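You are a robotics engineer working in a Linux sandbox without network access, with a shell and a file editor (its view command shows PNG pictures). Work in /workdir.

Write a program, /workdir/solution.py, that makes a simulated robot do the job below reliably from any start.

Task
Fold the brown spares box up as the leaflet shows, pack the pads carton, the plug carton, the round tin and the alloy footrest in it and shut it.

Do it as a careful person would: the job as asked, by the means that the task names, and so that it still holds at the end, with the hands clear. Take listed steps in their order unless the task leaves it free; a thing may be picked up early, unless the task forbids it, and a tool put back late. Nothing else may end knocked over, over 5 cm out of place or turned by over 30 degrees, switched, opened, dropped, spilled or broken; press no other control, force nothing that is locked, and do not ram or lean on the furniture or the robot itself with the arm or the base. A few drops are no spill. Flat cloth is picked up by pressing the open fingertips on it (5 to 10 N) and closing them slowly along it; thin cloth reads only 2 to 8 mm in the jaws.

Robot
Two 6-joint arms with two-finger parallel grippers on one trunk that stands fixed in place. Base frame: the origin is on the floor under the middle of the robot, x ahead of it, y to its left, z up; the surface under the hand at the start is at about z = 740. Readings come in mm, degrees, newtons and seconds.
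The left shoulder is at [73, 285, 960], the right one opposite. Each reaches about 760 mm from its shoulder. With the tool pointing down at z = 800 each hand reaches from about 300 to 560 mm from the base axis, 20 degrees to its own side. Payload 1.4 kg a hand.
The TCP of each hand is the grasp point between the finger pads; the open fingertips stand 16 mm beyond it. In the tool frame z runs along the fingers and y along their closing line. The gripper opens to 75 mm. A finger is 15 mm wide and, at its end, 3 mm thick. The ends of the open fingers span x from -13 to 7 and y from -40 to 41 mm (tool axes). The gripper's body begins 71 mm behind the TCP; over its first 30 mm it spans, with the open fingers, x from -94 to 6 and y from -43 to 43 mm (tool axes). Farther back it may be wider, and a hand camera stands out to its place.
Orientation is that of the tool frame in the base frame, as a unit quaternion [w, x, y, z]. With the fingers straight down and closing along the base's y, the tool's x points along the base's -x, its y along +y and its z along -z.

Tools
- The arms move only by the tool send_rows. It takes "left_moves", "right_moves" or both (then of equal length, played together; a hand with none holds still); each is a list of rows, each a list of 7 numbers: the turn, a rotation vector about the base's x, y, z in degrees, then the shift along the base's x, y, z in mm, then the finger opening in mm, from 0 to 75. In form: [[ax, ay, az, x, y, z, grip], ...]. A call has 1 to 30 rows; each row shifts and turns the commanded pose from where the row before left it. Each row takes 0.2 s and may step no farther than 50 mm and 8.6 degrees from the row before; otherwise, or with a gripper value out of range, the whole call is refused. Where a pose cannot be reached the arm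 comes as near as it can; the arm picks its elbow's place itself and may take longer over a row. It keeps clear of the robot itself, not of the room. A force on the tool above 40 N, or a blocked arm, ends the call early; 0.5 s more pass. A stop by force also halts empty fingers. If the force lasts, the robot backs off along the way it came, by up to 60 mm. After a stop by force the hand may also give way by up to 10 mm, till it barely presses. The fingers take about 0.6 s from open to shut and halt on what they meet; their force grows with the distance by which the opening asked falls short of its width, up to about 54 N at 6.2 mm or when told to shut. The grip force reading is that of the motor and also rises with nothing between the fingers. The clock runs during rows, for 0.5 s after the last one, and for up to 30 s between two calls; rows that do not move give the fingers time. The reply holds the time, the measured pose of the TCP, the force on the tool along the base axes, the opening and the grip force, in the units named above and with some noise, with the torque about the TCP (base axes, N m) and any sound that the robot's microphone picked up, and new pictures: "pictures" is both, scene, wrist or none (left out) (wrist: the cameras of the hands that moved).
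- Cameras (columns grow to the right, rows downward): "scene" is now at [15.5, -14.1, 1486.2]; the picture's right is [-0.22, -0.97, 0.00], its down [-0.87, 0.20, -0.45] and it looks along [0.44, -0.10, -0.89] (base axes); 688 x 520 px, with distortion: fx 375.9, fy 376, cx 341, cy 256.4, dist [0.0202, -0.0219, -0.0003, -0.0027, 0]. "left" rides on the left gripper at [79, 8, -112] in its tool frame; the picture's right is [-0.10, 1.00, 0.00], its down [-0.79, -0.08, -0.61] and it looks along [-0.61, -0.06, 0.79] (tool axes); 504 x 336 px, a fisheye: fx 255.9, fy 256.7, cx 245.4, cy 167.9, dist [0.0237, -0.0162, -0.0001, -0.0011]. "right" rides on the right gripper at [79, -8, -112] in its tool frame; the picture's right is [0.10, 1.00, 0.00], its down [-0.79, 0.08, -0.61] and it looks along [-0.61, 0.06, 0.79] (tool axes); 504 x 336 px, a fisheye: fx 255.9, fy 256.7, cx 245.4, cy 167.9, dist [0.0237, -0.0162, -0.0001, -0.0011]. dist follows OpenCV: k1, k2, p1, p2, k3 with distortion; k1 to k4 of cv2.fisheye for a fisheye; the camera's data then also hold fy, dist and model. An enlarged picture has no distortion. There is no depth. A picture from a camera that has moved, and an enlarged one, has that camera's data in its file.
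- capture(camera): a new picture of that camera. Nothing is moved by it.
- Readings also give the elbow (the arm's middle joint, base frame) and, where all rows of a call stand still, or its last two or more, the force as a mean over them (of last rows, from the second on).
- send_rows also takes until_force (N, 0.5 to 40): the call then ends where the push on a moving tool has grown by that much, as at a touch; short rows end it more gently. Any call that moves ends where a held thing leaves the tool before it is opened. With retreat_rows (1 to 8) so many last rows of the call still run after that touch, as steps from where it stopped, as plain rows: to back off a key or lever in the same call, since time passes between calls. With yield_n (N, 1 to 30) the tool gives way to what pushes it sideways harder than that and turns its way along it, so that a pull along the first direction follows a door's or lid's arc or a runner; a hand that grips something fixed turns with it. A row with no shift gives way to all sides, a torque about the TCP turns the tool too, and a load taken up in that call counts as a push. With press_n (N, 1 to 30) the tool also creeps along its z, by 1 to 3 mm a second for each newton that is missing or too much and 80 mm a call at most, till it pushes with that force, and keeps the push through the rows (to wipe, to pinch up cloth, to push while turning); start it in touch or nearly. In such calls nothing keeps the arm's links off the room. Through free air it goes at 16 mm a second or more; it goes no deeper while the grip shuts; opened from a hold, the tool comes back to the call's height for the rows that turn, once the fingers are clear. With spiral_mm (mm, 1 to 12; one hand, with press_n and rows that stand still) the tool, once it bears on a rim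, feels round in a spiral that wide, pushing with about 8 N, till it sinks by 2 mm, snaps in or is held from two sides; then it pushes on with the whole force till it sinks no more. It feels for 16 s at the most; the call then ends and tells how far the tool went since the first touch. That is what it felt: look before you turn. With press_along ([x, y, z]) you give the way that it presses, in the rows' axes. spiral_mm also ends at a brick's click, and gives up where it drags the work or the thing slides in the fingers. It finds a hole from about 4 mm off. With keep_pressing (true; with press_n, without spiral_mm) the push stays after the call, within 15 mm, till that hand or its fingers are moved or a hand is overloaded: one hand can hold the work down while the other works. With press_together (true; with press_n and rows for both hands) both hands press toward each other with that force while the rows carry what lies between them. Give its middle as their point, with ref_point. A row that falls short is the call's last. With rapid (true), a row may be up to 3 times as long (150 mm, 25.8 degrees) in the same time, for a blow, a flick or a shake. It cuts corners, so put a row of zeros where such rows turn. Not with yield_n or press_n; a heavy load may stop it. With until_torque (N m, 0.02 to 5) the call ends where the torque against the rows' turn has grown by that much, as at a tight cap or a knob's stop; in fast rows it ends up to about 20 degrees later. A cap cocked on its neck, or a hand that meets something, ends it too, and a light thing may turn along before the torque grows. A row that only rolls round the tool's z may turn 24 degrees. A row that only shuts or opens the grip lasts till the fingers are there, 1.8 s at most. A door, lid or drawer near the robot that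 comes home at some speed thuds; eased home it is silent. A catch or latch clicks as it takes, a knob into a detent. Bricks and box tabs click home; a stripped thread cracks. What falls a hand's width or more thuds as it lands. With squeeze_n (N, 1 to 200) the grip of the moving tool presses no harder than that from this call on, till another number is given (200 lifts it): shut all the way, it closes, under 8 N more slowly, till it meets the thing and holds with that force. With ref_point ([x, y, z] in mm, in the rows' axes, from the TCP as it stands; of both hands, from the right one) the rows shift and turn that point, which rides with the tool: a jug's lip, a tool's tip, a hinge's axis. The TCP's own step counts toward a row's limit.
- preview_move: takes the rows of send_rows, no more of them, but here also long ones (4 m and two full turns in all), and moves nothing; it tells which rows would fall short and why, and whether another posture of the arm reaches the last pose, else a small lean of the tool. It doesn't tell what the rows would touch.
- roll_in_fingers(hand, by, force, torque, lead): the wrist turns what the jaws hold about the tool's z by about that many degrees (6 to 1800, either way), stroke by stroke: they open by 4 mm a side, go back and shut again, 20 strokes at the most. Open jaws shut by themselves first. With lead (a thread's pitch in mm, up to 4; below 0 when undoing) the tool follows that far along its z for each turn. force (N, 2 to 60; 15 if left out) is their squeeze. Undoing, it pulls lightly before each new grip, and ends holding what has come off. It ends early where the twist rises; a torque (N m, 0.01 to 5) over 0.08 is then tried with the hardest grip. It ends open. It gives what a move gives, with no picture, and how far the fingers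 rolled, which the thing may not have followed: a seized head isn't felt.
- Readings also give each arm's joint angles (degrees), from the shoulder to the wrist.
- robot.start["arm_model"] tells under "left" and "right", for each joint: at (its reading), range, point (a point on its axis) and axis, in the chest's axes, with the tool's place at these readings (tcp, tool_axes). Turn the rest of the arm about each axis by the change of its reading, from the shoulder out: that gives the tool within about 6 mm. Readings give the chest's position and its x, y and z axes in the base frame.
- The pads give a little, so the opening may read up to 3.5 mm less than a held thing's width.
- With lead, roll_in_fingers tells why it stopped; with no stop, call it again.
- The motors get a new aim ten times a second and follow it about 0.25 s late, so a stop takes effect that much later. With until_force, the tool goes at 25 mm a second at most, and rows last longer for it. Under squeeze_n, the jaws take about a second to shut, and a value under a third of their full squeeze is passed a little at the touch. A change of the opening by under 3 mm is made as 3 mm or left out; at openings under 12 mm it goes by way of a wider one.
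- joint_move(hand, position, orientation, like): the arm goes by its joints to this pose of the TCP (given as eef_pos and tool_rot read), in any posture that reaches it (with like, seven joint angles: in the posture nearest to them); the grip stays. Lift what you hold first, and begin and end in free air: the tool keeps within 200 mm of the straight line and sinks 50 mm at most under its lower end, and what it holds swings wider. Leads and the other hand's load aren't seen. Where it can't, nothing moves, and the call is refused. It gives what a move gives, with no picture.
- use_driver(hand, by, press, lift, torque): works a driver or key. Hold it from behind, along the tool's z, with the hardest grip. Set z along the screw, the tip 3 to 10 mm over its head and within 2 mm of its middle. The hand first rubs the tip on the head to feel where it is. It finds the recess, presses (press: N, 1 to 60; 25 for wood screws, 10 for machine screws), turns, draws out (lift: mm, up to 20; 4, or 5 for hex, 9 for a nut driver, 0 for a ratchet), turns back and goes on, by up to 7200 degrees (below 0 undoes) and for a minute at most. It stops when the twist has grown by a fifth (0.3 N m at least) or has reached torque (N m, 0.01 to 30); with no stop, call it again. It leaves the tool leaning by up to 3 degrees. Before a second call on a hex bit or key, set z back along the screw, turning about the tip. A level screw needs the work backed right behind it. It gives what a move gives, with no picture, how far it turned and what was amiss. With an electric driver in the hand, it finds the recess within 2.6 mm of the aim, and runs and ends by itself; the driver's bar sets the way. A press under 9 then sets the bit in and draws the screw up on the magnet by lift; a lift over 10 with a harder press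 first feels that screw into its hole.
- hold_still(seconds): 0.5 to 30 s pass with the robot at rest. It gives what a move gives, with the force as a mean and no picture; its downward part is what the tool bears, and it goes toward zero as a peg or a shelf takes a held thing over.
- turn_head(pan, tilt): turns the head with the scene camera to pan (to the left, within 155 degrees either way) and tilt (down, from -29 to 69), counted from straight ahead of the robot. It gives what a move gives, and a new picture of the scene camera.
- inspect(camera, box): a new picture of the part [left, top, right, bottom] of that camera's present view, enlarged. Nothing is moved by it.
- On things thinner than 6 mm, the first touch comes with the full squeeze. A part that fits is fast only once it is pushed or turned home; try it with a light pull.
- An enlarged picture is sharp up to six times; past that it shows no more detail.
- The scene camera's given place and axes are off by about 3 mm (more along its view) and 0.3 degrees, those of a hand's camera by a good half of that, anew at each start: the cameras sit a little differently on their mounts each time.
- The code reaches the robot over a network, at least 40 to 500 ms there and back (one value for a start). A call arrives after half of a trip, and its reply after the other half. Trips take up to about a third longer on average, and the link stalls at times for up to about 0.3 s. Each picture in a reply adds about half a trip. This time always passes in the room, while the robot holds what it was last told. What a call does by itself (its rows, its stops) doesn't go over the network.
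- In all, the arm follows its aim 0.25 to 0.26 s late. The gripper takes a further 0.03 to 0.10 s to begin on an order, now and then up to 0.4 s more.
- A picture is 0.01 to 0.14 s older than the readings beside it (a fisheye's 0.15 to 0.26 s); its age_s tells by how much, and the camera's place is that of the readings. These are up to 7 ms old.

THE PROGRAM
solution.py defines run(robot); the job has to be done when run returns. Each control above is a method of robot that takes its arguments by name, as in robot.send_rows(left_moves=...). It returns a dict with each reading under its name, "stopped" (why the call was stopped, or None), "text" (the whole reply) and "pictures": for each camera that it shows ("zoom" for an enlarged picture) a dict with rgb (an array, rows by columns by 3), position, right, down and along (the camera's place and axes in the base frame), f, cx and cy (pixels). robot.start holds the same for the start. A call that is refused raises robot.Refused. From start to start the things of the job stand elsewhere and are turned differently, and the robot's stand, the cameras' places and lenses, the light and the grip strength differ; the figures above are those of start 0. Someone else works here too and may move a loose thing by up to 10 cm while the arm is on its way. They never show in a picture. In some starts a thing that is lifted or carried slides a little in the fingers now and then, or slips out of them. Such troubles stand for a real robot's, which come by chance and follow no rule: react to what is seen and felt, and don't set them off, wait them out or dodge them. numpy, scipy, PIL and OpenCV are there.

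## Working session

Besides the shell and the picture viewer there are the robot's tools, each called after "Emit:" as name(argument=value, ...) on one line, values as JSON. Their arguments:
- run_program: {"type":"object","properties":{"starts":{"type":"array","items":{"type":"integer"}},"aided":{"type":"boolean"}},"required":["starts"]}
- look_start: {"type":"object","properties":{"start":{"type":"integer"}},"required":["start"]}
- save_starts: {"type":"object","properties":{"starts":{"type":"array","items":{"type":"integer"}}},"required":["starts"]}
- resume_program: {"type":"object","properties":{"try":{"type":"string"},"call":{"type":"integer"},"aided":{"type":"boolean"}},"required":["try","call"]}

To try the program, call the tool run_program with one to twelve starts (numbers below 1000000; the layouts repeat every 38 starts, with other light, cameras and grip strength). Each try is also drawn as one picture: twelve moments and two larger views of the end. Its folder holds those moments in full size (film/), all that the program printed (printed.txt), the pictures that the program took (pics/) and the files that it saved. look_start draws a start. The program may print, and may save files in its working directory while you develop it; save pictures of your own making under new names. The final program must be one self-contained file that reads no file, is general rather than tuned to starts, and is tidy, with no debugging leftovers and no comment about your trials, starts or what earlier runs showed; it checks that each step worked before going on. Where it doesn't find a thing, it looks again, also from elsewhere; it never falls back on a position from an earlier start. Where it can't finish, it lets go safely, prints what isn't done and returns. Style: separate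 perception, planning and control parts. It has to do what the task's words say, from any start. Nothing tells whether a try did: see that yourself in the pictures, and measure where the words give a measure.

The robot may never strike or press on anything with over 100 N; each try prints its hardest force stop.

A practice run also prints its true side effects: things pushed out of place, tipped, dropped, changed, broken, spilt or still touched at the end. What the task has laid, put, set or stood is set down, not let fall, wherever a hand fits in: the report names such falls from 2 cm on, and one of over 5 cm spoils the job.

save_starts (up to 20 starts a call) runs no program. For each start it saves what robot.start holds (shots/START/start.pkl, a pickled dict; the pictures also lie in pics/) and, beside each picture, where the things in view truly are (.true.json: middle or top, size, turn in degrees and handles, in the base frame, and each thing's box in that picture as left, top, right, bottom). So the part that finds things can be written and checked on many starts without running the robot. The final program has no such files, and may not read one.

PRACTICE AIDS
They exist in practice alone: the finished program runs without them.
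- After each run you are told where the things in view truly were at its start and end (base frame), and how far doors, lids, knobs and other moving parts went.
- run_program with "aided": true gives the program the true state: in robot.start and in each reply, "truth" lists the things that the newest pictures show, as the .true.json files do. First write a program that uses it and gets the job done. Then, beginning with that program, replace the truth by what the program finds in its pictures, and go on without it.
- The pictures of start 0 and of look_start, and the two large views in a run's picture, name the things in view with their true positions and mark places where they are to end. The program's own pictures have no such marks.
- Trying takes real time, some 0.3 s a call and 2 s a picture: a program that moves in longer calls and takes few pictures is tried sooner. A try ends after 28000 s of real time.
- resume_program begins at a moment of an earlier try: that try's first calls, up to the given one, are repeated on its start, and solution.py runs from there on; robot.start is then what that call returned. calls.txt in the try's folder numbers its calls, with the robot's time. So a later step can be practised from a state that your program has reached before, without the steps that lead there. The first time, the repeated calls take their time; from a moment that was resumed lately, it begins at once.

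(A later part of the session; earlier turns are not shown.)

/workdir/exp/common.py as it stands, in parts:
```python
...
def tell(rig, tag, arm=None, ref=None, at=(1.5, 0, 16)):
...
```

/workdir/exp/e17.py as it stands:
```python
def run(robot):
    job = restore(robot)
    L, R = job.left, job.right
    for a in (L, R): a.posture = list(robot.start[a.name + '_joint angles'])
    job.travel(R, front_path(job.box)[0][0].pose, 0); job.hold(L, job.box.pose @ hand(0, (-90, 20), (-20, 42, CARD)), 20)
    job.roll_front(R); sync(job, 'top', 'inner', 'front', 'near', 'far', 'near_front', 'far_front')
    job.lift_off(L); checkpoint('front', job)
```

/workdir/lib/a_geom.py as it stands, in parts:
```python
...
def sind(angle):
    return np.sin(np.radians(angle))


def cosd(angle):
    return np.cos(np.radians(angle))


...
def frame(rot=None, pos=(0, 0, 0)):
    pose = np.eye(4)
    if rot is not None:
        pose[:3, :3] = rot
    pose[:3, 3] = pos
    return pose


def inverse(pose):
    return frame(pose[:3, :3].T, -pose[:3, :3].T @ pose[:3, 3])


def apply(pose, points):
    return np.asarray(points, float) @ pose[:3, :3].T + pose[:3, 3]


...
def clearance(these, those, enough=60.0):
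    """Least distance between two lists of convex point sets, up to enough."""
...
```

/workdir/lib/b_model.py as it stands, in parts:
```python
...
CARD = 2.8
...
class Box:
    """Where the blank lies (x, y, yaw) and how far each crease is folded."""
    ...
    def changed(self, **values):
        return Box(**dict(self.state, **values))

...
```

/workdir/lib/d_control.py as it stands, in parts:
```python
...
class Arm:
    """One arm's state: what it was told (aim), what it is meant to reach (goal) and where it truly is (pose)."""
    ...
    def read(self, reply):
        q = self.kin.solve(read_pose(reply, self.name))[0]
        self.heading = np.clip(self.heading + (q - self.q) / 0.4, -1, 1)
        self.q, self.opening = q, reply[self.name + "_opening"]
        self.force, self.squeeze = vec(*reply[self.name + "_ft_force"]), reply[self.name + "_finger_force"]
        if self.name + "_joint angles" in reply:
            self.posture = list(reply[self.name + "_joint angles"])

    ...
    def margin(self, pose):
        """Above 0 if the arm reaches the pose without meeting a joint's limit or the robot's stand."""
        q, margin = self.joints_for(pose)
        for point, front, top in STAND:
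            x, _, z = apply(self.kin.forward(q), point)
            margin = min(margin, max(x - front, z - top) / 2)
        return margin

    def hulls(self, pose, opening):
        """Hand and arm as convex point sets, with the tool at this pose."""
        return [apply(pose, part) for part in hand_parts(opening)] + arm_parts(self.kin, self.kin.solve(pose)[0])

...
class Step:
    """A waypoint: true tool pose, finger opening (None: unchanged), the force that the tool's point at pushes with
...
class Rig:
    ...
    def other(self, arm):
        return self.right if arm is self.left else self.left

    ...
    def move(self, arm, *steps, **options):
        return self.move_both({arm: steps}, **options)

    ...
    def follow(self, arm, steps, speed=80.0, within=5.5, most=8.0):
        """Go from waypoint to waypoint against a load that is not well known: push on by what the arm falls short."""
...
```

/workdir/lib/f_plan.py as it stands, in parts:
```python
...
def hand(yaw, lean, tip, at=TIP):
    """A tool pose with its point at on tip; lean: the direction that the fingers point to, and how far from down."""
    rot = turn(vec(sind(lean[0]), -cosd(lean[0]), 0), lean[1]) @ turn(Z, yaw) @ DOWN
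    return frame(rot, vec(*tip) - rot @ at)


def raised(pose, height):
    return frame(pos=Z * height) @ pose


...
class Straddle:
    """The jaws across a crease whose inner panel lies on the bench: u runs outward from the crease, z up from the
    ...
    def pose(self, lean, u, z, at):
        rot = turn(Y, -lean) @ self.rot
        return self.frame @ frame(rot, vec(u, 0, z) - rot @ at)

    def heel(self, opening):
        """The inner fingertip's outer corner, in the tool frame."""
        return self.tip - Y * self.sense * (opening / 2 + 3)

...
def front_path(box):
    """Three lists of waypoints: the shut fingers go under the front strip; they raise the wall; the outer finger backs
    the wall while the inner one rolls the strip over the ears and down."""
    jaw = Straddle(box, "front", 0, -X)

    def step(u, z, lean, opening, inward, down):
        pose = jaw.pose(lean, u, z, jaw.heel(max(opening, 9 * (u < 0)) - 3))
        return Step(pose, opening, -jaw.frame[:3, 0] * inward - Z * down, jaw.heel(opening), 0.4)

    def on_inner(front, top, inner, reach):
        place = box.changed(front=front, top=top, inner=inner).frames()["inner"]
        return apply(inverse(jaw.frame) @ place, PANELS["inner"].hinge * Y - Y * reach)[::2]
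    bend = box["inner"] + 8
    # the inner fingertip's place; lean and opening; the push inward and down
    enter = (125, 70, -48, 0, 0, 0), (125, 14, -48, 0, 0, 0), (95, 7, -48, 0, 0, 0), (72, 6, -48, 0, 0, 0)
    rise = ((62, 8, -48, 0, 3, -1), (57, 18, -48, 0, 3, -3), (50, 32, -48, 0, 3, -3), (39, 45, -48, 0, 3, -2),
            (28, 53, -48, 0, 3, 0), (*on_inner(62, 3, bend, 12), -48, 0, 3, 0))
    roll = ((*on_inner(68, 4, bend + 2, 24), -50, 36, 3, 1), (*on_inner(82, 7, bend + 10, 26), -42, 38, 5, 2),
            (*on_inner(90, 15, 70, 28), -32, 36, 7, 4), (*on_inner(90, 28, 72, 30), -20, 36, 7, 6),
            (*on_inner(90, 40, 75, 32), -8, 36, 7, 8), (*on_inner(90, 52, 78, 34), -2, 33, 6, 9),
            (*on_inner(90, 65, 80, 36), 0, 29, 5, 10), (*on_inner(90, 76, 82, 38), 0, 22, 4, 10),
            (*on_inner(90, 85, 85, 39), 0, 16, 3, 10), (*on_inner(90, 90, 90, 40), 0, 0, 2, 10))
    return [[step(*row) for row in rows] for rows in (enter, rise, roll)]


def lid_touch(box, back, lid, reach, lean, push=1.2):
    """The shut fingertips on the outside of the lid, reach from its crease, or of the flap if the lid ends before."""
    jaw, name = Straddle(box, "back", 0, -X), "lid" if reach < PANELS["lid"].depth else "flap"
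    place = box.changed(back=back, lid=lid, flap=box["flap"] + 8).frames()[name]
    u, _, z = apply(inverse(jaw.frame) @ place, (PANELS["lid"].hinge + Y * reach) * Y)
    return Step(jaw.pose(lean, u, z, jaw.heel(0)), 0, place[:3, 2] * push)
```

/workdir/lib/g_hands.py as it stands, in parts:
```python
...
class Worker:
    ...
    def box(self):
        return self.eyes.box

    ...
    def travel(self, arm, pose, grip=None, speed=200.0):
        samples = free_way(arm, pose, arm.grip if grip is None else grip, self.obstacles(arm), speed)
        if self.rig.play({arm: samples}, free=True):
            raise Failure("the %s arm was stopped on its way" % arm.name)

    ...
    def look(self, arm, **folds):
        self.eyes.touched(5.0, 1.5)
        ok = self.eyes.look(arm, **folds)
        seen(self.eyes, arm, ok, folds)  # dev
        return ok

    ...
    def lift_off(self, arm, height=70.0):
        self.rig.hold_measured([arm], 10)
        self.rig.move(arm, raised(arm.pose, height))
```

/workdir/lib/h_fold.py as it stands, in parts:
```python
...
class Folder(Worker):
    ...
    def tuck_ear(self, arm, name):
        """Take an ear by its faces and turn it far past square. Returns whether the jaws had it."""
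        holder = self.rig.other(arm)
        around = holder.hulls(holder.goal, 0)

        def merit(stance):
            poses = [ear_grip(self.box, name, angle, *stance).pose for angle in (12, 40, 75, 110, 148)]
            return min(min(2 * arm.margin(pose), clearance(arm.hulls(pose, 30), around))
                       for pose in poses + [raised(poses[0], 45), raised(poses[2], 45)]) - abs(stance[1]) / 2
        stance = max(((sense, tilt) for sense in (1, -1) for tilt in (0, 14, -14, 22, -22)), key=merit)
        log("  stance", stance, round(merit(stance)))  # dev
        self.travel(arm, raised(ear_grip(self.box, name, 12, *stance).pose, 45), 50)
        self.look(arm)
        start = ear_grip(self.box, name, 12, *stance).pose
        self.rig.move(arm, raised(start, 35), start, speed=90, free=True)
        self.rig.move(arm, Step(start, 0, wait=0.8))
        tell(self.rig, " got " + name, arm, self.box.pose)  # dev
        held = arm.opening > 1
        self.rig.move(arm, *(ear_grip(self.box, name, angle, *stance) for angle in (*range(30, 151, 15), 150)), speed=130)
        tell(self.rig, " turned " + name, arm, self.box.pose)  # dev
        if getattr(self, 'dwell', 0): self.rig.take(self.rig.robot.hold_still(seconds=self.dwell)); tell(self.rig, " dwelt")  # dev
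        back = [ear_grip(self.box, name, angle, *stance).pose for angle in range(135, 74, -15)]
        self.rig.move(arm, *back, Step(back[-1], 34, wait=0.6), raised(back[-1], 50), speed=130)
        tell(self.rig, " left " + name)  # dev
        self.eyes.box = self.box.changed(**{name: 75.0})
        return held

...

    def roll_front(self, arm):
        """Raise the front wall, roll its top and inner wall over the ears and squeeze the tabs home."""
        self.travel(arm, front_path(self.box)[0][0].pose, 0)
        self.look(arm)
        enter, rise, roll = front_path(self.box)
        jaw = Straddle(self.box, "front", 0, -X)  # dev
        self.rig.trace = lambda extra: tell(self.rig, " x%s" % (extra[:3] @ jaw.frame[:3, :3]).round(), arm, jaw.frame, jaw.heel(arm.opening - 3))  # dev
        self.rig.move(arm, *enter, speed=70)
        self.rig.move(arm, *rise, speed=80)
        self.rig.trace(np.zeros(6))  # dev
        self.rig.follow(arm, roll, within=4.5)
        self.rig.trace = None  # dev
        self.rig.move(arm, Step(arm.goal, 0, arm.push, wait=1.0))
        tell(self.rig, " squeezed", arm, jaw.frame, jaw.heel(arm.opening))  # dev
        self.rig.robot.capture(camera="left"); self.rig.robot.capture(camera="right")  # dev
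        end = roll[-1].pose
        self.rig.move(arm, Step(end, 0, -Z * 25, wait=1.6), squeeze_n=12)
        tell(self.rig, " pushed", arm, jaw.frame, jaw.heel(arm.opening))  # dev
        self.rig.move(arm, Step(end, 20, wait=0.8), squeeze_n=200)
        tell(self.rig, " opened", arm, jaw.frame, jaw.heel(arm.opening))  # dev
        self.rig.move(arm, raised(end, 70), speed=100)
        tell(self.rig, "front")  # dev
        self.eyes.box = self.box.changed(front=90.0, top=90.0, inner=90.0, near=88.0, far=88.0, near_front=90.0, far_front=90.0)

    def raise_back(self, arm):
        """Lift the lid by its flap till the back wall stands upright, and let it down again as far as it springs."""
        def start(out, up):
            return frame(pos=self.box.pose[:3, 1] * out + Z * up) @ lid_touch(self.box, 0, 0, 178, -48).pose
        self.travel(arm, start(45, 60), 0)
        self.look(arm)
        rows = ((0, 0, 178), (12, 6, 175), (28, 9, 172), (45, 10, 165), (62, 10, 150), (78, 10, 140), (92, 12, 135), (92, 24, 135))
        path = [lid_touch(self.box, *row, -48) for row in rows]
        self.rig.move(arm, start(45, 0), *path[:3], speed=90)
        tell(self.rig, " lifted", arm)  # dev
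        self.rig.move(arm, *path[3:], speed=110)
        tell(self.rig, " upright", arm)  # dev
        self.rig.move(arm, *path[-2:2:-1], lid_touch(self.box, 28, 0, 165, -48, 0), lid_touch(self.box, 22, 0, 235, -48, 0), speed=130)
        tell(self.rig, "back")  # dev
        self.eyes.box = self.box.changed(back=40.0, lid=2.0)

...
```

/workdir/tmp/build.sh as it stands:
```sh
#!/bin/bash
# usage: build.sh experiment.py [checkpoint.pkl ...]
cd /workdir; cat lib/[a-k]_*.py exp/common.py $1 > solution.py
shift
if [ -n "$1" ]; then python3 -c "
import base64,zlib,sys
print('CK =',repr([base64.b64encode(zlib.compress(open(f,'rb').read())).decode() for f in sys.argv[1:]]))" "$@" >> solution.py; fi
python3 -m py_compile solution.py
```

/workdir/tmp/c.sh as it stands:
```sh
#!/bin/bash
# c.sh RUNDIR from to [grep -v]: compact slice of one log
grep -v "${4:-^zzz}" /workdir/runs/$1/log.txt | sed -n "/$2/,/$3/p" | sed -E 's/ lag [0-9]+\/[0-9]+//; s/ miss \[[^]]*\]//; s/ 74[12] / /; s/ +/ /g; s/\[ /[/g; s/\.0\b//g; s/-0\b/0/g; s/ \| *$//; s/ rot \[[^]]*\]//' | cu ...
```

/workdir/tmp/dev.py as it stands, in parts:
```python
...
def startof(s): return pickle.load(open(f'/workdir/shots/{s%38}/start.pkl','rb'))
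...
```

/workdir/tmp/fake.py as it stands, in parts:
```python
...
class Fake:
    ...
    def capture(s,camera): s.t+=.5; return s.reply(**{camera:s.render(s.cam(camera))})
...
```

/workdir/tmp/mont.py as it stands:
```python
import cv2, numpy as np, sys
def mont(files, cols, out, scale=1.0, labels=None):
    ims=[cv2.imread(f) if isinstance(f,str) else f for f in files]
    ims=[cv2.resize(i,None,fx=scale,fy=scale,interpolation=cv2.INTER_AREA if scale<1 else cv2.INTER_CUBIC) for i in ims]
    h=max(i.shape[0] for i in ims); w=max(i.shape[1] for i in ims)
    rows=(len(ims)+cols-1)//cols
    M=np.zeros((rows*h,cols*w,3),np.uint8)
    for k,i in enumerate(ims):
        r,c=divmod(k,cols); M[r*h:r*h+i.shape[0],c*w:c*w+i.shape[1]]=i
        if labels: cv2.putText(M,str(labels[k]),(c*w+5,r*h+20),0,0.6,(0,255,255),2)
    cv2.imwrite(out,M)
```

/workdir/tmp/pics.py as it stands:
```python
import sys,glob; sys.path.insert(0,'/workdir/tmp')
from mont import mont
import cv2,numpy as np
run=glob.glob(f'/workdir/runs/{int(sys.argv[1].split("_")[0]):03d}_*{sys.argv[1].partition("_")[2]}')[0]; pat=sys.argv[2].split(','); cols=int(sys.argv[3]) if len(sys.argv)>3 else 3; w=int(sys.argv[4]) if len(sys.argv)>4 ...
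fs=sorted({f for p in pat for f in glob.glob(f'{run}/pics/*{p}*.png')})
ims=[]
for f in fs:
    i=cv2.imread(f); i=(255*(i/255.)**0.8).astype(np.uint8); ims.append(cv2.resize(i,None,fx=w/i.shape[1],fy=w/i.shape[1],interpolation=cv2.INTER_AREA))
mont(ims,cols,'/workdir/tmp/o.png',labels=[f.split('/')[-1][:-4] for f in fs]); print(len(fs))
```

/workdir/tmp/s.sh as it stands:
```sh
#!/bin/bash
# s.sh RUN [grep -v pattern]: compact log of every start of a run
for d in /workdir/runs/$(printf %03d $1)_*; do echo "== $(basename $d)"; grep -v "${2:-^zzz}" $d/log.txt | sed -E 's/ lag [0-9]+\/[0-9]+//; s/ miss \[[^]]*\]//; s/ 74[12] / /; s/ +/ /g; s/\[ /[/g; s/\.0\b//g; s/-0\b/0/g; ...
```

Emit:
resume_program(try="049_start23", call=229, aided=true)

```text
start 23: the program ran to its end; ended at 644 s after 33 calls; force stops 0; side effects: none; picture: runs/051_start23/film.png
truly, at the start (base frame, mm): brown spares box middle [452.0, 61.0, 741.0], turned -5.0 degrees; pads carton middle [259.0, -254.0, 750.0], turned 86.0 degrees; brown spares box inside top [452.0, 62.0, 743.0], turned -5.0 degrees; plug carton middle [587.0, -304.0, 750.0], turned -89.0 degrees; round tin middle [416.0, -264.0, 750.0], turned -146.0 degrees; alloy footrest middle [343.0, -297.0, 750.0], turned -91.0 degrees; brown spares box left front ear middle [325.0, -42.0, 741.0], turned to -0.0 degrees (shut 90.0, open 0.0); brown spares box left side middle [334.0, 70.0, 741.0], turned to 0.0 degrees (shut 90.0, open 0.0); brown spares box front wall middle [443.0, -52.0, 741.0], turned to -0.0 degrees (shut 90.0, open 0.0); brown spares box wall top middle [440.0, -82.0, 741.0], turned to -0.0 degrees (shut 90.0, open 0.0); brown spares box left back ear middle [344.0, 182.0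, 741.0], turned to 0.0 degrees (shut 90.0, open 0.0); brown spares box inner wall middle [438.0, -111.0, 741.0], turned to -0.0 degrees (shut 90.0, open 0.0); brown spares box back wall middle [461.0, 173.0, 741.0], turned to -0.0 degrees (shut 90.0, open 0.0); brown spares box right front ear middle [560.0, -61.0, 741.0], turned to -0.0 degrees (shut 90.0, open 0.0); brown spares box right side middle [570.0, 51.0, 741.0], turned to 0.0 degrees (shut 90.0, open 0.0); brown spares box left lid wing middle [363.0, 293.0, 741.0], turned to 0.0 degrees (shut 90.0, open 0.0)
truly, at the end (base frame, mm): brown spares box middle [380.0, 3.0, 741.0], turned 1.0 degrees; pads carton middle [259.0, -254.0, 750.0], turned 86.0 degrees; brown spares box inside top [380.0, 5.0, 743.0], turned 1.0 degrees; plug carton middle [587.0, -304.0, 750.0], turned -89.0 degrees; round tin middle [416.0, -264.0, 750.0], turned -146.0 degrees; alloy footrest middle [343.0, -297.0, 750.0], turned -91.0 degrees; brown spares box inner wall middle [381.0, -94.0, 800.0], turned to 72.2 degrees (shut 90.0, open 0.0); brown spares box wall top middle [381.0, -117.0, 787.0], turned to 32.3 degrees (shut 90.0, open 0.0); brown spares box front wall middle [381.0, -100.0, 762.0], turned to 51.5 degrees (shut 90.0, open 0.0); brown spares box left back ear middle [312.0, 91.0, 772.0], turned to 79.2 degrees (shut 90.0, open 0.0); brown spares box left front ear middle [315.0, -86.0, 772.0], turned to 81.2 degrees (shut 90.0, open 0.0); brown spares box left side middle [285.0, 2.0, 768.0], turned to 82.2 degrees (shut 90.0, open 0.0); brown spares box back wall middle [379.0, 116.0, 742.0], turned to 0.3 degrees (shut 90.0, open 0.0); brown spares box right back ear middle [447.0, 97.0, 772.0], turned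 to 70.1 degrees (shut 90.0, open 0.0); brown spares box right side middle [475.0, 4.0, 768.0], turned to 81.9 degrees (shut 90.0, open 0.0); brown spares box lid middle [377.0, 224.0, 742.0], turned to -0.3 degrees (shut 90.0, open 0.0)
truly, parts that move: brown spares box left front ear turns from 90 (shut) to 0 (open) degrees: -0 at the start, -0 to 93.5 on the way, 81.2 at the end; brown spares box left side turns from 90 (shut) to 0 (open) degrees: 0 at the start, 0 to 87.8 on the way, 82.2 at the end; brown spares box front wall turns from 90 (shut) to 0 (open) degrees: -0 at the start, -0 to 91.1 on the way, 51.5 at the end; brown spares box wall top turns from 90 (shut) to 0 (open) degrees: -0 at the start, -0 to 58.7 on the way, 32.3 at the end; brown spares box left back ear turns from 90 (shut) to 0 (open) degrees: 0 at the start, 0 to 79.3 on the way, 79.2 at the end; brown spares box inner wall turns from 90 (shut) to 0 (open) degrees: -0 at the start, -0 to 123.3 on the way, 72.2 at the end; brown spares box back wall turns from 90 (shut) to 0 (open) degrees: -0 at the start, -0 to 0.3 on the way, 0.3 at the end; brown spares box right front ear turns from 90 (shut) to 0 (open) degrees: -0 at the start, -0 to 92.9 on the way, 84 at the end
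```

```bash
cd /workdir; tmp/s.sh 51; python3 tmp/pics.py 51 left,right 2 600
```

```text
== 051_start23
restored 229 581.4 581.4
[591.9] hold l g 0 gF 43 tip [-25 41 2] off [-5 -1 -1] rot [-1 2 0] F [0 5 22] | (380 4 1 0) near_back=79 inner=46 near=82 far_back=72 far=82 near_front=79 far_front=76 
 look r True n 67 sup 0.91 box 369 3 0.2 
[601.2] x[0 0 0] r g 0 gF 44 tip [22 -2 66] off [-2 -2 0] rot [0 0 0] F [-1 -3 -4] | inner=54 top=4 front=60 near_front=82 near=80 far_front=81 far=78 
[602.7] x[0 0 0] r g 35.9 gF 0 tip [7 -2 79] off [-2 -2 1] rot [0 0 0] F [1 -2 3] | inner=61 front=63 
[604.3] x[0 0 0] r g 39.1 gF 1 tip [-23 -2 78] off [-8 -2 3] rot [1 0 1] F [0 -2 -4] | top=6 inner=68 front=80 near_front=87 far_front=87 near=79 
[605.9] x[2 0 1] r g 38.9 gF 0 tip [-22 -2 78] off [-7 -2 3] rot [1 0 1] F [1 -2 -3]
[607.6] x[4 -1 2] r g 35.9 gF 1 tip [-34 -3 70] off [-5 -3 5] rot [1 1 0] F [-6 -5 5] | front=91 near_front=93 far_front=92 
[609.2] x[3 0 0] r g 36.1 gF 2 tip [-34 -3 70] off [-5 -3 5] rot [1 1 0] F [-5 -5 5] | inner=69 
[610.9] x[3 0 -1] r g 35.7 gF 0 tip [-36 -3 61] off [-4 -3 5] rot [0 1 0] F [-4 -8 9] | top=8 inner=81 
[612.5] x[2 0 -2] r g 35.7 gF 0 tip [-37 -3 59] off [-4 -3 3] rot [0 1 0] F [-4 -7 8] | top=10 inner=83 
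[614.3] x[2 0 -2] r g 35.7 gF 0 tip [-38 -3 55] off [-4 -3 8] rot [1 1 0] F [-4 -7 12] | inner=87 
[615.9] x[1 1 -5] r g 35.7 gF 0 tip [-38 -3 52] off [-4 -3 5] rot [0 1 0] F [-2 -7 14] | inner=94 near=80 far=80 
[617.5] x[0 1 -6] r g 34 gF 7 tip [-39 -3 45] off [-6 -3 8] rot [1 1 0] F [-2 -7 18] | inner=102 near_front=91 far_front=91 
[619] x[0 2 -8] r g 33.2 gF 3 tip [-38 -3 42] off [-6 -3 5] rot [1 1 0] F [-1 -5 19] | top=12 inner=105 near=82 far=82 
[620.7] x[0 2 -8] r g 31.5 gF 11 tip [-36 -3 39] off [-7 -3 10] rot [1 1 0] F [-4 -7 22] | inner=111 
[623] x[0 2 -8] r g 26 gF 38 tip [-31 -3 35] off [-5 -3 7] rot [0 1 0] F [-3 -6 20] | top=17 inner=117 near=84 far=84 
[625.1] x[0 2 -8] r g 23.1 gF 10 tip [-27 -3 27] off [-4 -3 6] rot [0 1 0] F [1 -1 22] | inner=119 top=30 front=90 near_front=90 far_front=90 near=86 far=86 
[627.2] x[0 2 -8] r g 22.1 gF 2 tip [-26 -4 1] off [0 0 0] rot [0 0 0] F [0 0 1] | inner=123 top=40 near=87 far=87 STOP row 3 (right hand): the held thing left the tool 
[630.1] squeezed r g 8.4 gF 43 tip [-16 -4 2] off [5 0 0] rot [-1 0 0] F [2 -1 0] | inner=122 top=57 
[634.3] pushed r g 8.4 gF 42 tip [-11 -5 -2] off [-2 -5 -16] rot [0 1 0] F [4 6 16] | inner=121 top=59 
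[637.5] opened r g 21 gF 1 tip [-17 -3 5] off [-2 -3 -9] rot [0 0 0] F [0 3 -6] | inner=118 top=54 
[640] front | inner=72 top=32 front=52 near=82 near_front=81 far_front=84 far=86 
sync {'top': 32, 'inner': 72, 'front': 52, 'near': 82, 'far': 86, 'near_front': 81}
CHECKPOINT front 262
3
```

View /workdir/tmp/o.png

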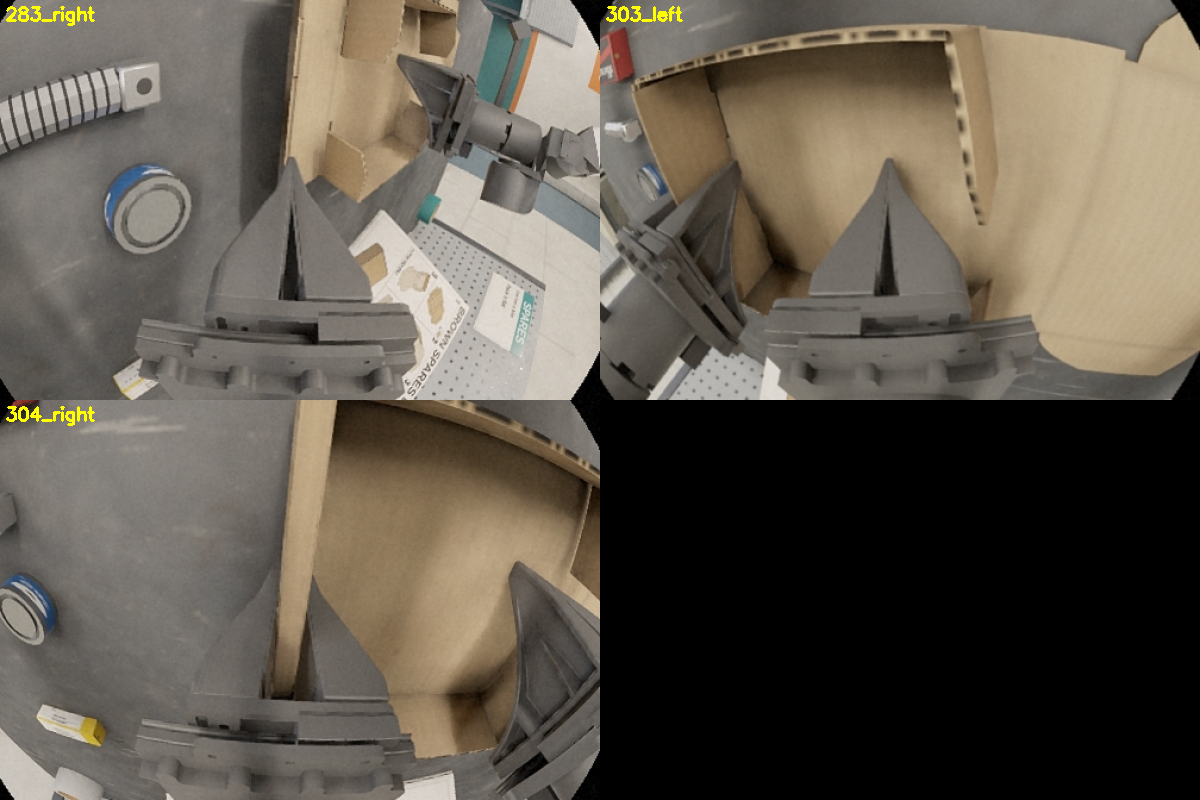

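```bash
cd /workdir && python3 - <<'EOF'
p='lib/f_plan.py'; s=open(p).read()
a=s.index('    roll = ((*on_inner(68'); b=s.index('def lid_touch')
s=s[:a]+'''    roll = ((*on_inner(68, 4, bend + 2, 24), -50, 36, 3, 1), (*on_inner(82, 7, bend + 10, 26), -42, 38, 4, 3),
            (*on_inner(90, 15, 70, 28), -32, 36, 5, 6), (*on_inner(90, 28, 72, 30), -20, 36, 5, 9),
            (*on_inner(90, 40, 75, 32), -8, 36, 4, 13), (*on_inner(90, 52, 78, 34), -2, 33, 3, 16),
            (*on_inner(90, 65, 80, 36), 0, 29, 2, 17))
    shut = (-21, 26, 0, 20, 1, 13), (-12, 24, 0, 11, 0, 8), (-11, 24, 0, 0, 0, 4)
    return [[step(*row) for row in rows] for rows in (enter, rise, roll, shut)]


def hem_grip(box, lean, slack, press, depth=20.0):
    """The jaws on the double front wall, rolled inward over its outer top edge; slack is added to their opening."""
    jaw = Straddle(box, "front", 0, -X)
    width = (9.0 + depth * sind(lean)) / cosd(lean)
    pad = jaw.tip + Y * jaw.sense * width / 2 - Z * depth
    return Step(jaw.pose(lean, 1.4, 55, pad), max(0.0, width + slack), -Z * press, pad, 0.4)


'''+s[b:]
open(p,'w').write(s)

p='lib/h_fold.py'; s=open(p).read()
a=s.index('    def roll_front'); b=s.index('    def raise_back')
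s=s[:a]+'''    def roll_front(self, arm):
        """Raise the front wall, roll its top and inner wall over the ears and squeeze the tabs home."""
        self.travel(arm, front_path(self.box)[0][0].pose, 0)
        self.look(arm)
        enter, rise, roll, shut = front_path(self.box)
        jaw = Straddle(self.box, "front", 0, -X)  # dev
        self.rig.trace = lambda extra: tell(self.rig, " x%s" % (extra[:3] @ jaw.frame[:3, :3]).round(), arm, jaw.frame, jaw.heel(arm.opening - 3))  # dev
        self.rig.move(arm, *enter, speed=70)
        self.rig.move(arm, *rise, speed=80)
        self.rig.trace(np.zeros(6))  # dev
        self.rig.follow(arm, roll, within=7)
        self.rig.trace = None  # dev
        for step in shut + shut[-1:]:
            self.rig.move(arm, step, speed=40)
            tell(self.rig, " squeezed", arm, jaw.frame, jaw.heel(arm.opening - 3))  # dev
        for _ in range(2):
            self.rig.move(arm, hem_grip(self.box, 0, 5, 0), hem_grip(self.box, 0, 5, -6), speed=40)
            tell(self.rig, " up", arm, jaw.frame, jaw.heel(arm.opening - 3))  # dev
            self.rig.move(arm, *[hem_grip(self.box, 0, -9, 0)] * 2, speed=40)
            tell(self.rig, " grip", arm, jaw.frame, jaw.heel(arm.opening - 3))  # dev
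            for lean in (8, 16, 24, 32):
                self.rig.move(arm, hem_grip(self.box, lean, -9, 20), speed=40)
                tell(self.rig, " lean %d" % lean, arm, jaw.frame, jaw.heel(arm.opening - 3))  # dev
                if lean == 24: self.rig.robot.capture(camera="right")  # dev
            self.rig.move(arm, hem_grip(self.box, 15, 3, 5), speed=60)
        self.rig.move(arm, hem_grip(self.box, 0, 15, 0))
        tell(self.rig, " opened", arm, jaw.frame, jaw.heel(arm.opening))  # dev
        self.rig.move(arm, raised(arm.goal, 50), speed=100)
        tell(self.rig, "front")  # dev
        self.eyes.box = self.box.changed(front=90.0, top=90.0, inner=90.0, near=88.0, far=88.0, near_front=90.0, far_front=90.0)

'''+s[b:]
open(p,'w').write(s)
EOF
tmp/build.sh exp/e17.py runs/049_start23/ck_ears_229.pkl && python3 - <<'EOF'
import sys; sys.path.insert(0,'/workdir/tmp')
from dev import *
st=startof(23); A=Arm('right',st); Lf=Arm('left',st)
np.set_printoptions(precision=1,suppress=True)
for y in (5,-20,-40):
  b=Box(372,y,0.8,inner=47)
  jaw=Straddle(b,'front',0,-X)
  for hy,hl in ((42,20),(60,28)):
    hp=b.pose @ hand(0, (-90, hl), (-20, hy, CARD))
    print(y,hy,[(l,round(A.margin(hem_grip(b,l,0,0).pose)),round(clearance(A.hulls(hem_grip(b,l,0,0).pose,20),Lf.hulls(hp,0)))) for l in (0,8,16,24,32)], round(Lf.margin(hp)))
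for l in (0,16,32):
    s=hem_grip(b,l,0,0);P=inverse(jaw.frame)@s.pose; g=s.grip
    print(apply(P,jaw.tip-Y*jaw.sense*g/2)[::2], apply(P,jaw.tip+Y*jaw.sense*g/2)[::2], g)
EOF
```

```text
5 42 [(0, 40, 36), (8, 33, 11), (16, 25, 0), (24, 16, 0), (32, 6, 0)] 38
5 60 [(0, 40, 60), (8, 33, 53), (16, 25, 28), (24, 16, 3), (32, 6, 0)] 38
-20 42 [(0, 42, 40), (8, 36, 14), (16, 29, 0), (24, 21, 0), (32, 12, 0)] 38
-20 60 [(0, 42, 60), (8, 36, 53), (16, 29, 26), (24, 21, 2), (32, 12, 0)] 38
-40 42 [(0, 44, 43), (8, 38, 17), (16, 32, 0), (24, 24, 0), (32, 16, 0)] 38
-40 60 [(0, 44, 60), (8, 38, 54), (16, 32, 27), (24, 24, 3), (32, 16, 0)] 38
[-7.6 35. ] [ 1.4 35. ] 9.0
[-7.6 31.6] [ 6.9 35.8] 15.097602637930578
[-7.6 25.8] [12. 38.] 23.109992668445415
```

```bash
cd /workdir && python3 - <<'EOF'
p='lib/h_fold.py'; s=open(p).read()
s=s.replace('''        for _ in range(2):
            self.rig.move(arm, hem_grip(self.box, 0, 5, 0)''','''        holder = self.rig.other(arm)
        self.lift_off(holder)
        self.rig.move(holder, self.box.pose @ hand(0, (-90, 35), (-20, 130, 90)))
        for _ in range(2):
            self.rig.move(arm, hem_grip(self.box, 0, 5, 0)''')
s=s.replace('''                if lean == 24: self.rig.robot.capture(camera="right")  # dev''','''                if lean == 24: self.rig.robot.capture(camera="right"); self.rig.robot.capture(camera="left")  # dev''')
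open(p,'w').write(s)
EOF
sed -i 's/    job.lift_off(L); checkpoint/    checkpoint/' exp/e17.py; tmp/build.sh exp/e17.py runs/049_start23/ck_ears_229.pkl && python3 tmp/fake.py 23
```

```text
dry run ended: t 71 calls 44 pics 7
```

Emit:
resume_program(try="049_start23", call=229, aided=true)

```text
start 23: the program ran to its end; ended at 672 s after 47 calls; force stops 1, the hardest at 40 N; side effects: spares box front is still touched; spares box inner is still touched; picture: runs/052_start23/film.png
truly, at the start (base frame, mm): brown spares box middle [452.0, 61.0, 741.0], turned -5.0 degrees; pads carton middle [259.0, -254.0, 750.0], turned 86.0 degrees; brown spares box inside top [452.0, 62.0, 743.0], turned -5.0 degrees; plug carton middle [587.0, -304.0, 750.0], turned -89.0 degrees; round tin middle [416.0, -264.0, 750.0], turned -146.0 degrees; alloy footrest middle [343.0, -297.0, 750.0], turned -91.0 degrees; brown spares box left front ear middle [325.0, -42.0, 741.0], turned to -0.0 degrees (shut 90.0, open 0.0); brown spares box left side middle [334.0, 70.0, 741.0], turned to 0.0 degrees (shut 90.0, open 0.0); brown spares box front wall middle [443.0, -52.0, 741.0], turned to -0.0 degrees (shut 90.0, open 0.0); brown spares box wall top middle [440.0, -82.0, 741.0], turned to -0.0 degrees (shut 90.0, open 0.0); brown spares box left back ear middle [344.0, 182.0, 741.0], turned to 0.0 degrees (shut 90.0, open 0.0); brown spares box inner wall middle [438.0, -111.0, 741.0], turned to -0.0 degrees (shut 90.0, open 0.0); brown spares box back wall middle [461.0, 173.0, 741.0], turned to -0.0 degrees (shut 90.0, open 0.0); brown spares box right front ear middle [560.0, -61.0, 741.0], turned to -0.0 degrees (shut 90.0, open 0.0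); brown spares box right side middle [570.0, 51.0, 741.0], turned to 0.0 degrees (shut 90.0, open 0.0); brown spares box left lid wing middle [363.0, 293.0, 741.0], turned to 0.0 degrees (shut 90.0, open 0.0)
truly, at the end (base frame, mm): brown spares box middle [383.0, -11.0, 794.0], turned 1.0 degrees; pads carton middle [259.0, -254.0, 750.0], turned 86.0 degrees; brown spares box inside top [383.0, -9.0, 796.0], turned 1.0 degrees; plug carton middle [587.0, -304.0, 750.0], turned -89.0 degrees; round tin middle [416.0, -264.0, 750.0], turned -146.0 degrees; alloy footrest middle [343.0, -297.0, 750.0], turned -91.0 degrees; brown spares box front wall middle [384.0, -92.0, 837.0], turned to 89.5 degrees (shut 90.0, open 0.0); brown spares box inner wall middle [384.0, -78.0, 840.0], turned to 113.2 degrees (shut 90.0, open 0.0); brown spares box wall top middle [384.0, -84.0, 865.0], turned to 50.4 degrees (shut 90.0, open 0.0); brown spares box left front ear middle [321.0, -89.0, 837.0], turned to 89.6 degrees (shut 90.0, open 0.0); brown spares box left back ear middle [318.0, 80.0, 805.0], turned to 78.9 degrees (shut 90.0, open 0.0); brown spares box back wall middle [382.0, 100.0, 774.0], turned to 1.8 degrees (shut 90.0, open 0.0); brown spares box lid middle [380.0, 207.0, 759.0], turned to 1.2 degrees (shut 90.0, open 0.0); brown spares box left side middle [290.0, -8.0, 821.0], turned to 87.5 degrees (shut 90.0, open 0.0); brown spares box right back ear middle [447.0, 86.0, 804.0], turned to 71.1 degrees (shut 90.0, open 0.0); brown spares box right side middle [476.0, -5.0, 821.0], turned to 87.5 degrees (shut 90.0, open 0.0)
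truly, parts that move: brown spares box left front ear turns from 90 (shut) to 0 (open) degrees: -0 at the start, -0 to 94.1 on the way, 89.6 at the end; brown spares box left side turns from 90 (shut) to 0 (open) degrees: 0 at the start, 0 to 88.1 on the way, 87.5 at the end; brown spares box front wall turns from 90 (shut) to 0 (open) degrees: -0 at the start, -0 to 91.2 on the way, 89.5 at the end; brown spares box wall top turns from 90 (shut) to 0 (open) degrees: -0 at the start, -0 to 63.7 on the way, 50.4 at the end; brown spares box left back ear turns from 90 (shut) to 0 (open) degrees: 0 at the start, 0 to 79.3 on the way, 78.9 at the end; brown spares box inner wall turns from 90 (shut) to 0 (open) degrees: -0 at the start, -0 to 122.7 on the way, 113.2 at the end; brown spares box back wall turns from 90 (shut) to 0 (open) degrees: -0 at the start, -2.4 to 2.7 on the way, 1.8 at the end; brown spares box right front ear turns from 90 (shut) to 0 (open) degrees: -0 at the start, -0 to 93.5 on the way, 89.6 at the end
```

```bash
cd /workdir; tmp/s.sh 52; python3 tmp/pics.py 52 left,right 3 500
```

```text
== 052_start23
restored 229 581.4 581.4
[591.9] hold l g 0 gF 43 tip [-25 41 2] off [-5 -1 -1] rot [-1 2 0] F [-1 5 22] | (380 4 1 0) near_back=79 inner=46 near=82 far_back=72 far=82 near_front=79 far_front=76 
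 look r True n 67 sup 0.91 box 368 3 0.2 
[601.2] x[0 0 0] r g 0 gF 45 tip [22 -2 66] off [-2 -2 1] rot [0 0 0] F [0 -2 -4] | inner=54 top=4 front=61 near_front=82 near=80 far_front=81 far=78 
[602.8] x[0 0 0] r g 35.9 gF 0 tip [6 -1 79] off [-3 -1 2] rot [0 -1 0] F [-1 -2 4] | inner=62 front=63 
[604.4] x[0 0 0] r g 38.9 gF 0 tip [-20 -2 75] off [-5 -2 1] rot [0 0 1] F [-2 -2 -3] | top=7 inner=73 front=77 near_front=86 far_front=86 near=79 
[606.2] x[1 0 1] r g 36.1 gF 2 tip [-33 -2 66] off [-3 -2 1] rot [0 0 0] F [-5 -4 6] | inner=76 front=89 near_front=89 far_front=90 
[607.9] x[1 0 1] r g 35.9 gF 0 tip [-36 -3 60] off [-3 -3 4] rot [1 1 0] F [-4 -6 10] | inner=82 front=91 near_front=94 far_front=94 
[609.7] x[1 0 -1] r g 35.7 gF 0 tip [-36 -3 55] off [-2 -3 8] rot [1 1 0] F [-3 -5 18] | top=9 inner=87 
[611.4] x[0 1 -4] r g 35.7 gF 0 tip [-35 -3 51] off [-2 -3 4] rot [0 1 0] F [-1 -6 19] | inner=94 near_front=93 far_front=92 near=80 far=80 
[613] x[-1 1 -6] r g 32.5 gF 0 tip [-35 -3 44] off [-3 -3 6] rot [1 2 0] F [-2 -6 26] | top=13 inner=102 near_front=91 near=81 far=81 
[614.5] x[-1 1 -8] r g 33 gF 2 tip [-37 -3 38] off [-5 -3 0] rot [0 2 0] F [1 -2 24] | top=17 inner=106 far=82 
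[616.1] x[0 1 -7] r g 30.7 gF 18 tip [-34 -3 32] off [-5 -3 4] rot [1 2 0] F [-1 -4 25] | inner=112 top=20 front=90 near_front=90 far_front=90 near=84 far=84 
[618.2] x[0 1 -8] r g 30 gF 6 tip [-33 -3 26] off [0 0 0] rot [0 0 0] F [0 -1 0] | inner=115 top=29 near=85 far=85 STOP row 3 (right hand): the held thing left the tool 
[621.4] squeezed r g 19.9 gF 2 tip [-23 -3 19] off [0 0 0] rot [0 0 0] F [0 0 0] | inner=123 top=38 near=87 far=87 STOP row 5 (right hand): the held thing left the tool 
[623.9] squeezed r g 12 gF 7 tip [-15 -4 19] off [0 0 0] rot [0 0 0] F [-1 -1 0] | top=52 STOP row 3 (right hand): the held thing left the tool 
[625.6] squeezed r g 8.4 gF 38 tip [-11 -4 19] off [0 -4 -5] rot [0 0 0] F [-3 0 -2] | top=57 
[627.2] squeezed r g 8.4 gF 38 tip [-11 -3 19] off [0 -3 -5] rot [0 0 0] F [-4 0 -3]
[634.1] up r g 12.4 gF 3 tip [-16 5 48] off [-5 5 13] rot [1 -1 0] F [1 2 -4] | (388 3 763 1 4) inner=120 top=53 far=0 
[636.1] grip r g 8.4 gF 22 tip [-13 5 47] off [-4 5 12] rot [1 -1 0] F [-2 0 -1] | (389 6 770 0 2) top=59 back=-2 
[638.3] lean 8 r g 9.2 gF 54 tip [-15 -2 17] off [-7 -2 -17] rot [3 2 0] F [-6 -8 12] | (383 7 0 0) top=60 far=88 back=0 
[640.7] lean 16 r g 12.4 gF 58 tip [-25 -1 15] off [-18 -1 -16] rot [6 3 -1] F [0 -5 14] | (384 17 0 0) inner=119 
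[643.3] lean 24 r g 16.6 gF 58 tip [-27 -3 13] off [-19 -2 -16] rot [7 3 -2] F [-4 -9 15] | (384 19 0 0) top=61 
[646.5] lean 32 r g 17.6 gF 29 tip [-39 -1 19] off [0 0 0] rot [0 0 0] F [2 2 4] | (385 31 744 -1 2) top=60 STOP row 5 (right hand): F 40 N 
[652] up r g 12.4 gF 2 tip [-14 3 38] off [-3 3 3] rot [0 -2 0] F [6 3 -2] | (386 1 755 1 3) top=54 far=0 
[654] grip r g 8.2 gF 47 tip [-9 0 36] off [0 0 1] rot [0 -1 0] F [0 1 0] | (383 2 758 1 0) inner=121 top=58 
[656.2] lean 8 r g 9.4 gF 54 tip [-14 2 16] off [-7 2 -17] rot [3 1 0] F [-4 -7 16] | (387 7 1 0) inner=119 top=60 far=88 
[658.7] lean 16 r g 13.7 gF 58 tip [-18 1 14] off [-9 1 -17] rot [4 2 -1] F [-3 -8 17] | (387 9 0 0) inner=118 top=61 
[661.1] lean 24 r g 16.8 gF 58 tip [-29 0 12] off [-21 1 -17] rot [7 2 -2] F [-3 -8 18] | (388 21 -1 0) near=88 
[665] lean 32 r g 21.6 gF 58 tip [-31 0 10] off [-22 0 -15] rot [7 2 -3] F [-5 -10 19] | inner=116 top=64 
[669.6] opened r g 22.3 gF 2 tip [-14 -1 23] off [3 -1 -12] rot [-1 0 0] F [6 4 -4] | (386 -8 753 0 4) inner=113 top=51 far_back=0 
[671.4] front | (383 -11 794 1 11) far_back=71 far=0 
sync {'top': 50, 'inner': 113, 'front': 90, 'near': 88, 'far': 88, 'near_front': 90}
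CHECKPOINT front 276
5
```

```bash
cd /workdir && grep -H variant runs/049_*/log.txt; for r in 19 35 37 15 29; do if grep -q "variant ('top'" runs/049_start$r/log.txt; then echo == $r; tmp/c.sh 049_start$r "CHECKPOINT sides" "CHECKPOINT inner" "drag"; fi; done
```

```text
runs/049_start15/log.txt:variant ('inner',)
runs/049_start19/log.txt:variant ('top',)
runs/049_start23/log.txt:variant ('inner',)
runs/049_start29/log.txt:variant ('top',)
runs/049_start35/log.txt:variant ('inner',)
runs/049_start37/log.txt:variant ('top',)
== 19
CHECKPOINT sides 133
 look l True n 89 sup 0.83 box 363 159 5.8 
 look l True n 125 sup 0.95 box 366 158 5.9 
[350.7] shut l g 59.8 gF 15 tip [-6 2 -1] off [2 2 -3] F [4 -4 21] | (370 156 6 0) 
[354.3] lever 42 57 l g 47.2 gF 17 tip [4 2 -1] off [3 2 -7] F [-1 1 17] | inner=42 top=7 far=79 
[360.6] top | (369 164 5 0) inner=18 far=77 top=0 
 look l True n 124 sup 0.93 box 370 164 5.9 top 6(0)
[370.2] shut l g 58 gF 16 tip [-6 3 -1] off [1 3 -3] F [-1 -1 22] | (369 160 5 0) 
[374.1] lever 48 56 l g 35.6 gF 10 tip [12 7 6] off [8 7 -5] F [0 1 20] | (364 154 10 0) inner=79 top=4 far=61 
[380.6] top | (363 160 9 0) inner=38 far=65 top=0 
 look l False n 49 sup 0.46 box 370 164 5.9 top 6(0)
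[390.4] shut l g 50 gF 5 tip [-3 3 0] off [0 3 -3] F [-2 1 22] | (364 155 9 0) 
[394.2] lever 48 56 l g 30.2 gF 0 tip [2 1 -3] off [-4 1 -15] F [-1 6 20] | inner=101 top=12 far=61 
[400.7] top | (363 157 9 0) inner=50 top=3 far=65 
 look l False n 59 sup 0.55 box 370 164 5.9 top 6(3)
[411.8] shut l g 32.8 gF 2 tip [0 2 0] off [-6 2 -2] F [0 0 21] | (363 151 9 0) inner=59 top=4 
[415.6] lever 48 56 l g 31.7 gF 0 tip [1 1 -3] off [-4 1 -14] F [-1 6 20] | inner=103 top=11 far=57 
[422.1] top | (363 154 9 0) inner=54 top=3 far=65 
 look l False n 72 sup 0.60 box 370 164 5.9 top 6(3)
[431.8] shut l g 48.2 gF 6 tip [-4 3 0] off [-2 3 -3] F [0 -1 21] | (363 150 9 0) 
[435.7] lever 48 56 l g 30.6 gF 0 tip [0 1 -3] off [-5 1 -15] F [-1 5 22] | (364 148 9 0) inner=108 top=10 far=55 
[442.2] top | (363 151 9 0) inner=57 top=3 far=65 
 look l False n 64 sup 0.56 box 370 164 5.9 top 6(3)
[451.9] shut l g 46.4 gF 4 tip [-2 4 -1] off [-1 4 -3] F [-3 1 20] | (364 147 9 0) 
[455.7] lever 48 56 l g 31.3 gF 0 tip [2 3 -2] off [-3 3 -14] F [-2 5 20] | inner=108 top=10 far=54 
[462.1] top | (364 149 9 0) inner=60 top=3 far=65 
 look l False n 74 sup 0.64 box 370 164 5.9 top 6(3)
[473.2] shut l g 32.8 gF 1 tip [-1 3 0] off [-6 3 -2] F [-3 4 21] | (365 144 9 0) inner=68 top=5 
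[477.6] lever 48 56 l g 31 gF 0 tip [2 2 -2] off [-3 2 -14] F [-2 4 20] | inner=110 top=10 far=55 
[484.2] top | (364 146 9 0) inner=61 top=2 far=65 
 look l False n 51 sup 0.45 box 370 164 5.9 top 6(2)
[494.9] shut l g 32 gF 2 tip [0 4 -1] off [-5 4 -3] F [-1 0 21] | (365 142 9 0) inner=70 top=5 
[498.8] lever 48 56 l g 31 gF 0 tip [2 3 -3] off [-3 3 -15] F [-3 6 20] | inner=112 top=10 far=53 
[505.3] top | (365 144 8 0) inner=63 top=3 far=65 
 look l False n 73 sup 0.58 box 370 164 5.9 top 6(3)
[515.6] shut l g 40.3 gF 4 tip [0 4 0] off [-2 4 -3] F [5 -3 22] | (365 140 8 0) inner=66 
[519.4] lever 48 56 l g 31 gF 0 tip [2 2 -2] off [-3 2 -15] F [-1 6 22] | inner=114 top=10 far=55 
[526] top | inner=64 top=2 far=65 
 look l False n 68 sup 0.55 box 370 164 5.9 top 6(2)
[536.8] shut l g 31.7 gF 2 tip [-1 5 0] off [-7 5 -2] F [-1 1 21] | (366 137 8 0) top=5 inner=77 
[540.5] lever 48 56 l g 30.6 gF 0 tip [1 3 -3] off [-5 3 -15] F [-2 5 20] | inner=117 top=10 far=52 
[547.2] top | (366 139 8 0) inner=64 top=2 far=65 
 look l False n 69 sup 0.53 box 370 164 5.9 top 6(2)
== 37
CHECKPOINT sides 179
 look l True n 87 sup 0.84 box 365 156 7.3 
 look l True n 120 sup 0.92 box 368 154 7.3 
[414.8] shut l g 59.6 gF 15 tip [-7 1 1] off [1 0 -2] F [1 -3 22] | (371 154 7 0) 
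[418.2] lever 42 57 l g 37.9 gF 0 tip [3 1 -1] off [-1 1 -10] F [-1 0 16] | inner=13 far=76 
[424.1] top | (370 160 8 0) far=74 
 look l True n 125 sup 0.95 box 371 159 7.5 top 2(0)
[432.8] shut l g 57.4 gF 14 tip [-5 1 0] off [2 1 -2] F [-2 1 21] | (371 157 7 0) 
[436.3] lever 42 57 l g 45.6 gF 16 tip [4 1 -1] off [2 1 -8] F [0 2 18] | inner=58 top=4 far=70 
[442.1] top | (369 165 8 0) inner=28 far=67 top=0 
 look l True n 107 sup 0.80 box 374 166 7.6 top -1(0)
[450.7] shut l g 49.6 gF 7 tip [-3 3 1] off [-1 3 -2] F [0 0 21] | (369 161 8 0) inner=34 top=3 
[454.1] lever 42 57 l g 30.1 gF 0 tip [-1 1 -2] off [-8 1 -13] F [-1 5 18] | inner=93 top=12 far=62 
[460] top | inner=46 far=65 top=0 
 look l False n 81 sup 0.67 box 374 166 7.6 top -1(0)
[469] shut l g 46.1 gF 4 tip [-1 4 1] off [0 4 -2] F [0 -1 21] | (370 157 8 0) 
[472.9] lever 42 57 l g 29.1 gF 0 tip [2 3 -2] off [-6 3 -14] F [-2 4 16] | inner=99 top=9 far=60 
[478.8] top | inner=51 far=65 top=0 
 look l False n 84 sup 0.68 box 374 166 7.6 top -1(0)
[487.9] shut l g 45.1 gF 6 tip [-1 3 1] off [0 3 -2] F [-1 1 22] | (370 153 8 0) 
[491.3] lever 42 57 l g 30.9 gF 0 tip [0 2 -2] off [-7 2 -13] F [-1 4 18] | inner=102 top=9 far=60 
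[497.2] top | inner=54 far=65 top=0 
 look l True n 94 sup 0.72 box 375 152 7.9 top 55(0)
[506.8] shut l g 32.5 gF 1 tip [-3 4 2] off [3 4 -1] F [2 -2 13] | (371 151 7 0) inner=56 
[509.4] pinch l g 2.1 gF 55 tip [2 3 2] off [6 3 -1] F [-4 3 13] | inner=92 
[512.5] bent 0 l g 2.1 gF 55 tip [2 4 2] off [7 3 -1] F [-7 5 16]
[517.3] top | (370 155 7 0) inner=54 
 look l True n 91 sup 0.72 box 374 153 7.1 top 53(0)
sync {'top': 1, 'inner': 54}
CHECKPOINT inner 239
== 29
CHECKPOINT sides 163
 look l True n 97 sup 0.82 box 362 156 -4 
 look l True n 125 sup 0.95 box 362 154 -3.8 
[347.8] shut l g 62.2 gF 15 tip [-7 2 -1] off [2 2 -4] F [1 0 21] | (361 153 -4 0) 
[351.1] lever 42 57 l g 47.2 gF 16 tip [6 2 -2] off [5 2 -8] F [0 0 20] | inner=41 top=8 
[356.5] top | (361 158 -4 0) inner=18 top=0 
 look l True n 122 sup 0.92 box 365 158 -3.7 top 9(0)
[364.7] shut l g 59.8 gF 15 tip [-5 0 -1] off [3 0 -4] F [-1 -1 21] | (361 154 -4 0) top=2 
[368.2] lever 48 56 l g 39.8 gF 11 tip [9 -1 1] off [7 -1 -8] F [-2 2 20] | inner=77 top=4 
[373.8] top | (361 160 -4 0) inner=36 top=0 
 look l True n 118 sup 0.90 box 363 160 -3.9 top 31(0)
[381.6] shut l g 40.8 gF 6 tip [2 1 0] off [5 1 -3] F [2 -4 11] | (361 158 -4 0) inner=40 top=3 
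[385.5] lever 48 47 l g 31.8 gF 8 tip [5 0 -2] off [3 0 -10] F [-4 2 18] | inner=98 top=4 
[391.1] top | (360 162 -4 0) inner=48 top=2 
 look l True n 120 sup 0.91 box 362 162 -4 top 44(2)
[399.3] shut l g 39.4 gF 1 tip [-5 0 0] off [1 0 -3] F [2 -4 14] | (360 159 -4 0) inner=51 top=4 
[401.8] pinch l g 2.2 gF 54 tip [4 1 0] off [9 1 -3] F [3 -5 13] | inner=86 top=6 
[404.6] bent 0 l g 2.1 gF 54 tip [5 1 0] off [9 1 -3] F [1 0 16]
[408.9] top | (359 170 -5 0) inner=48 top=4 
 look l True n 122 sup 0.92 box 358 168 -4.5 top 47(4)
sync {'top': 4, 'inner': 48}
CHECKPOINT inner 207
```

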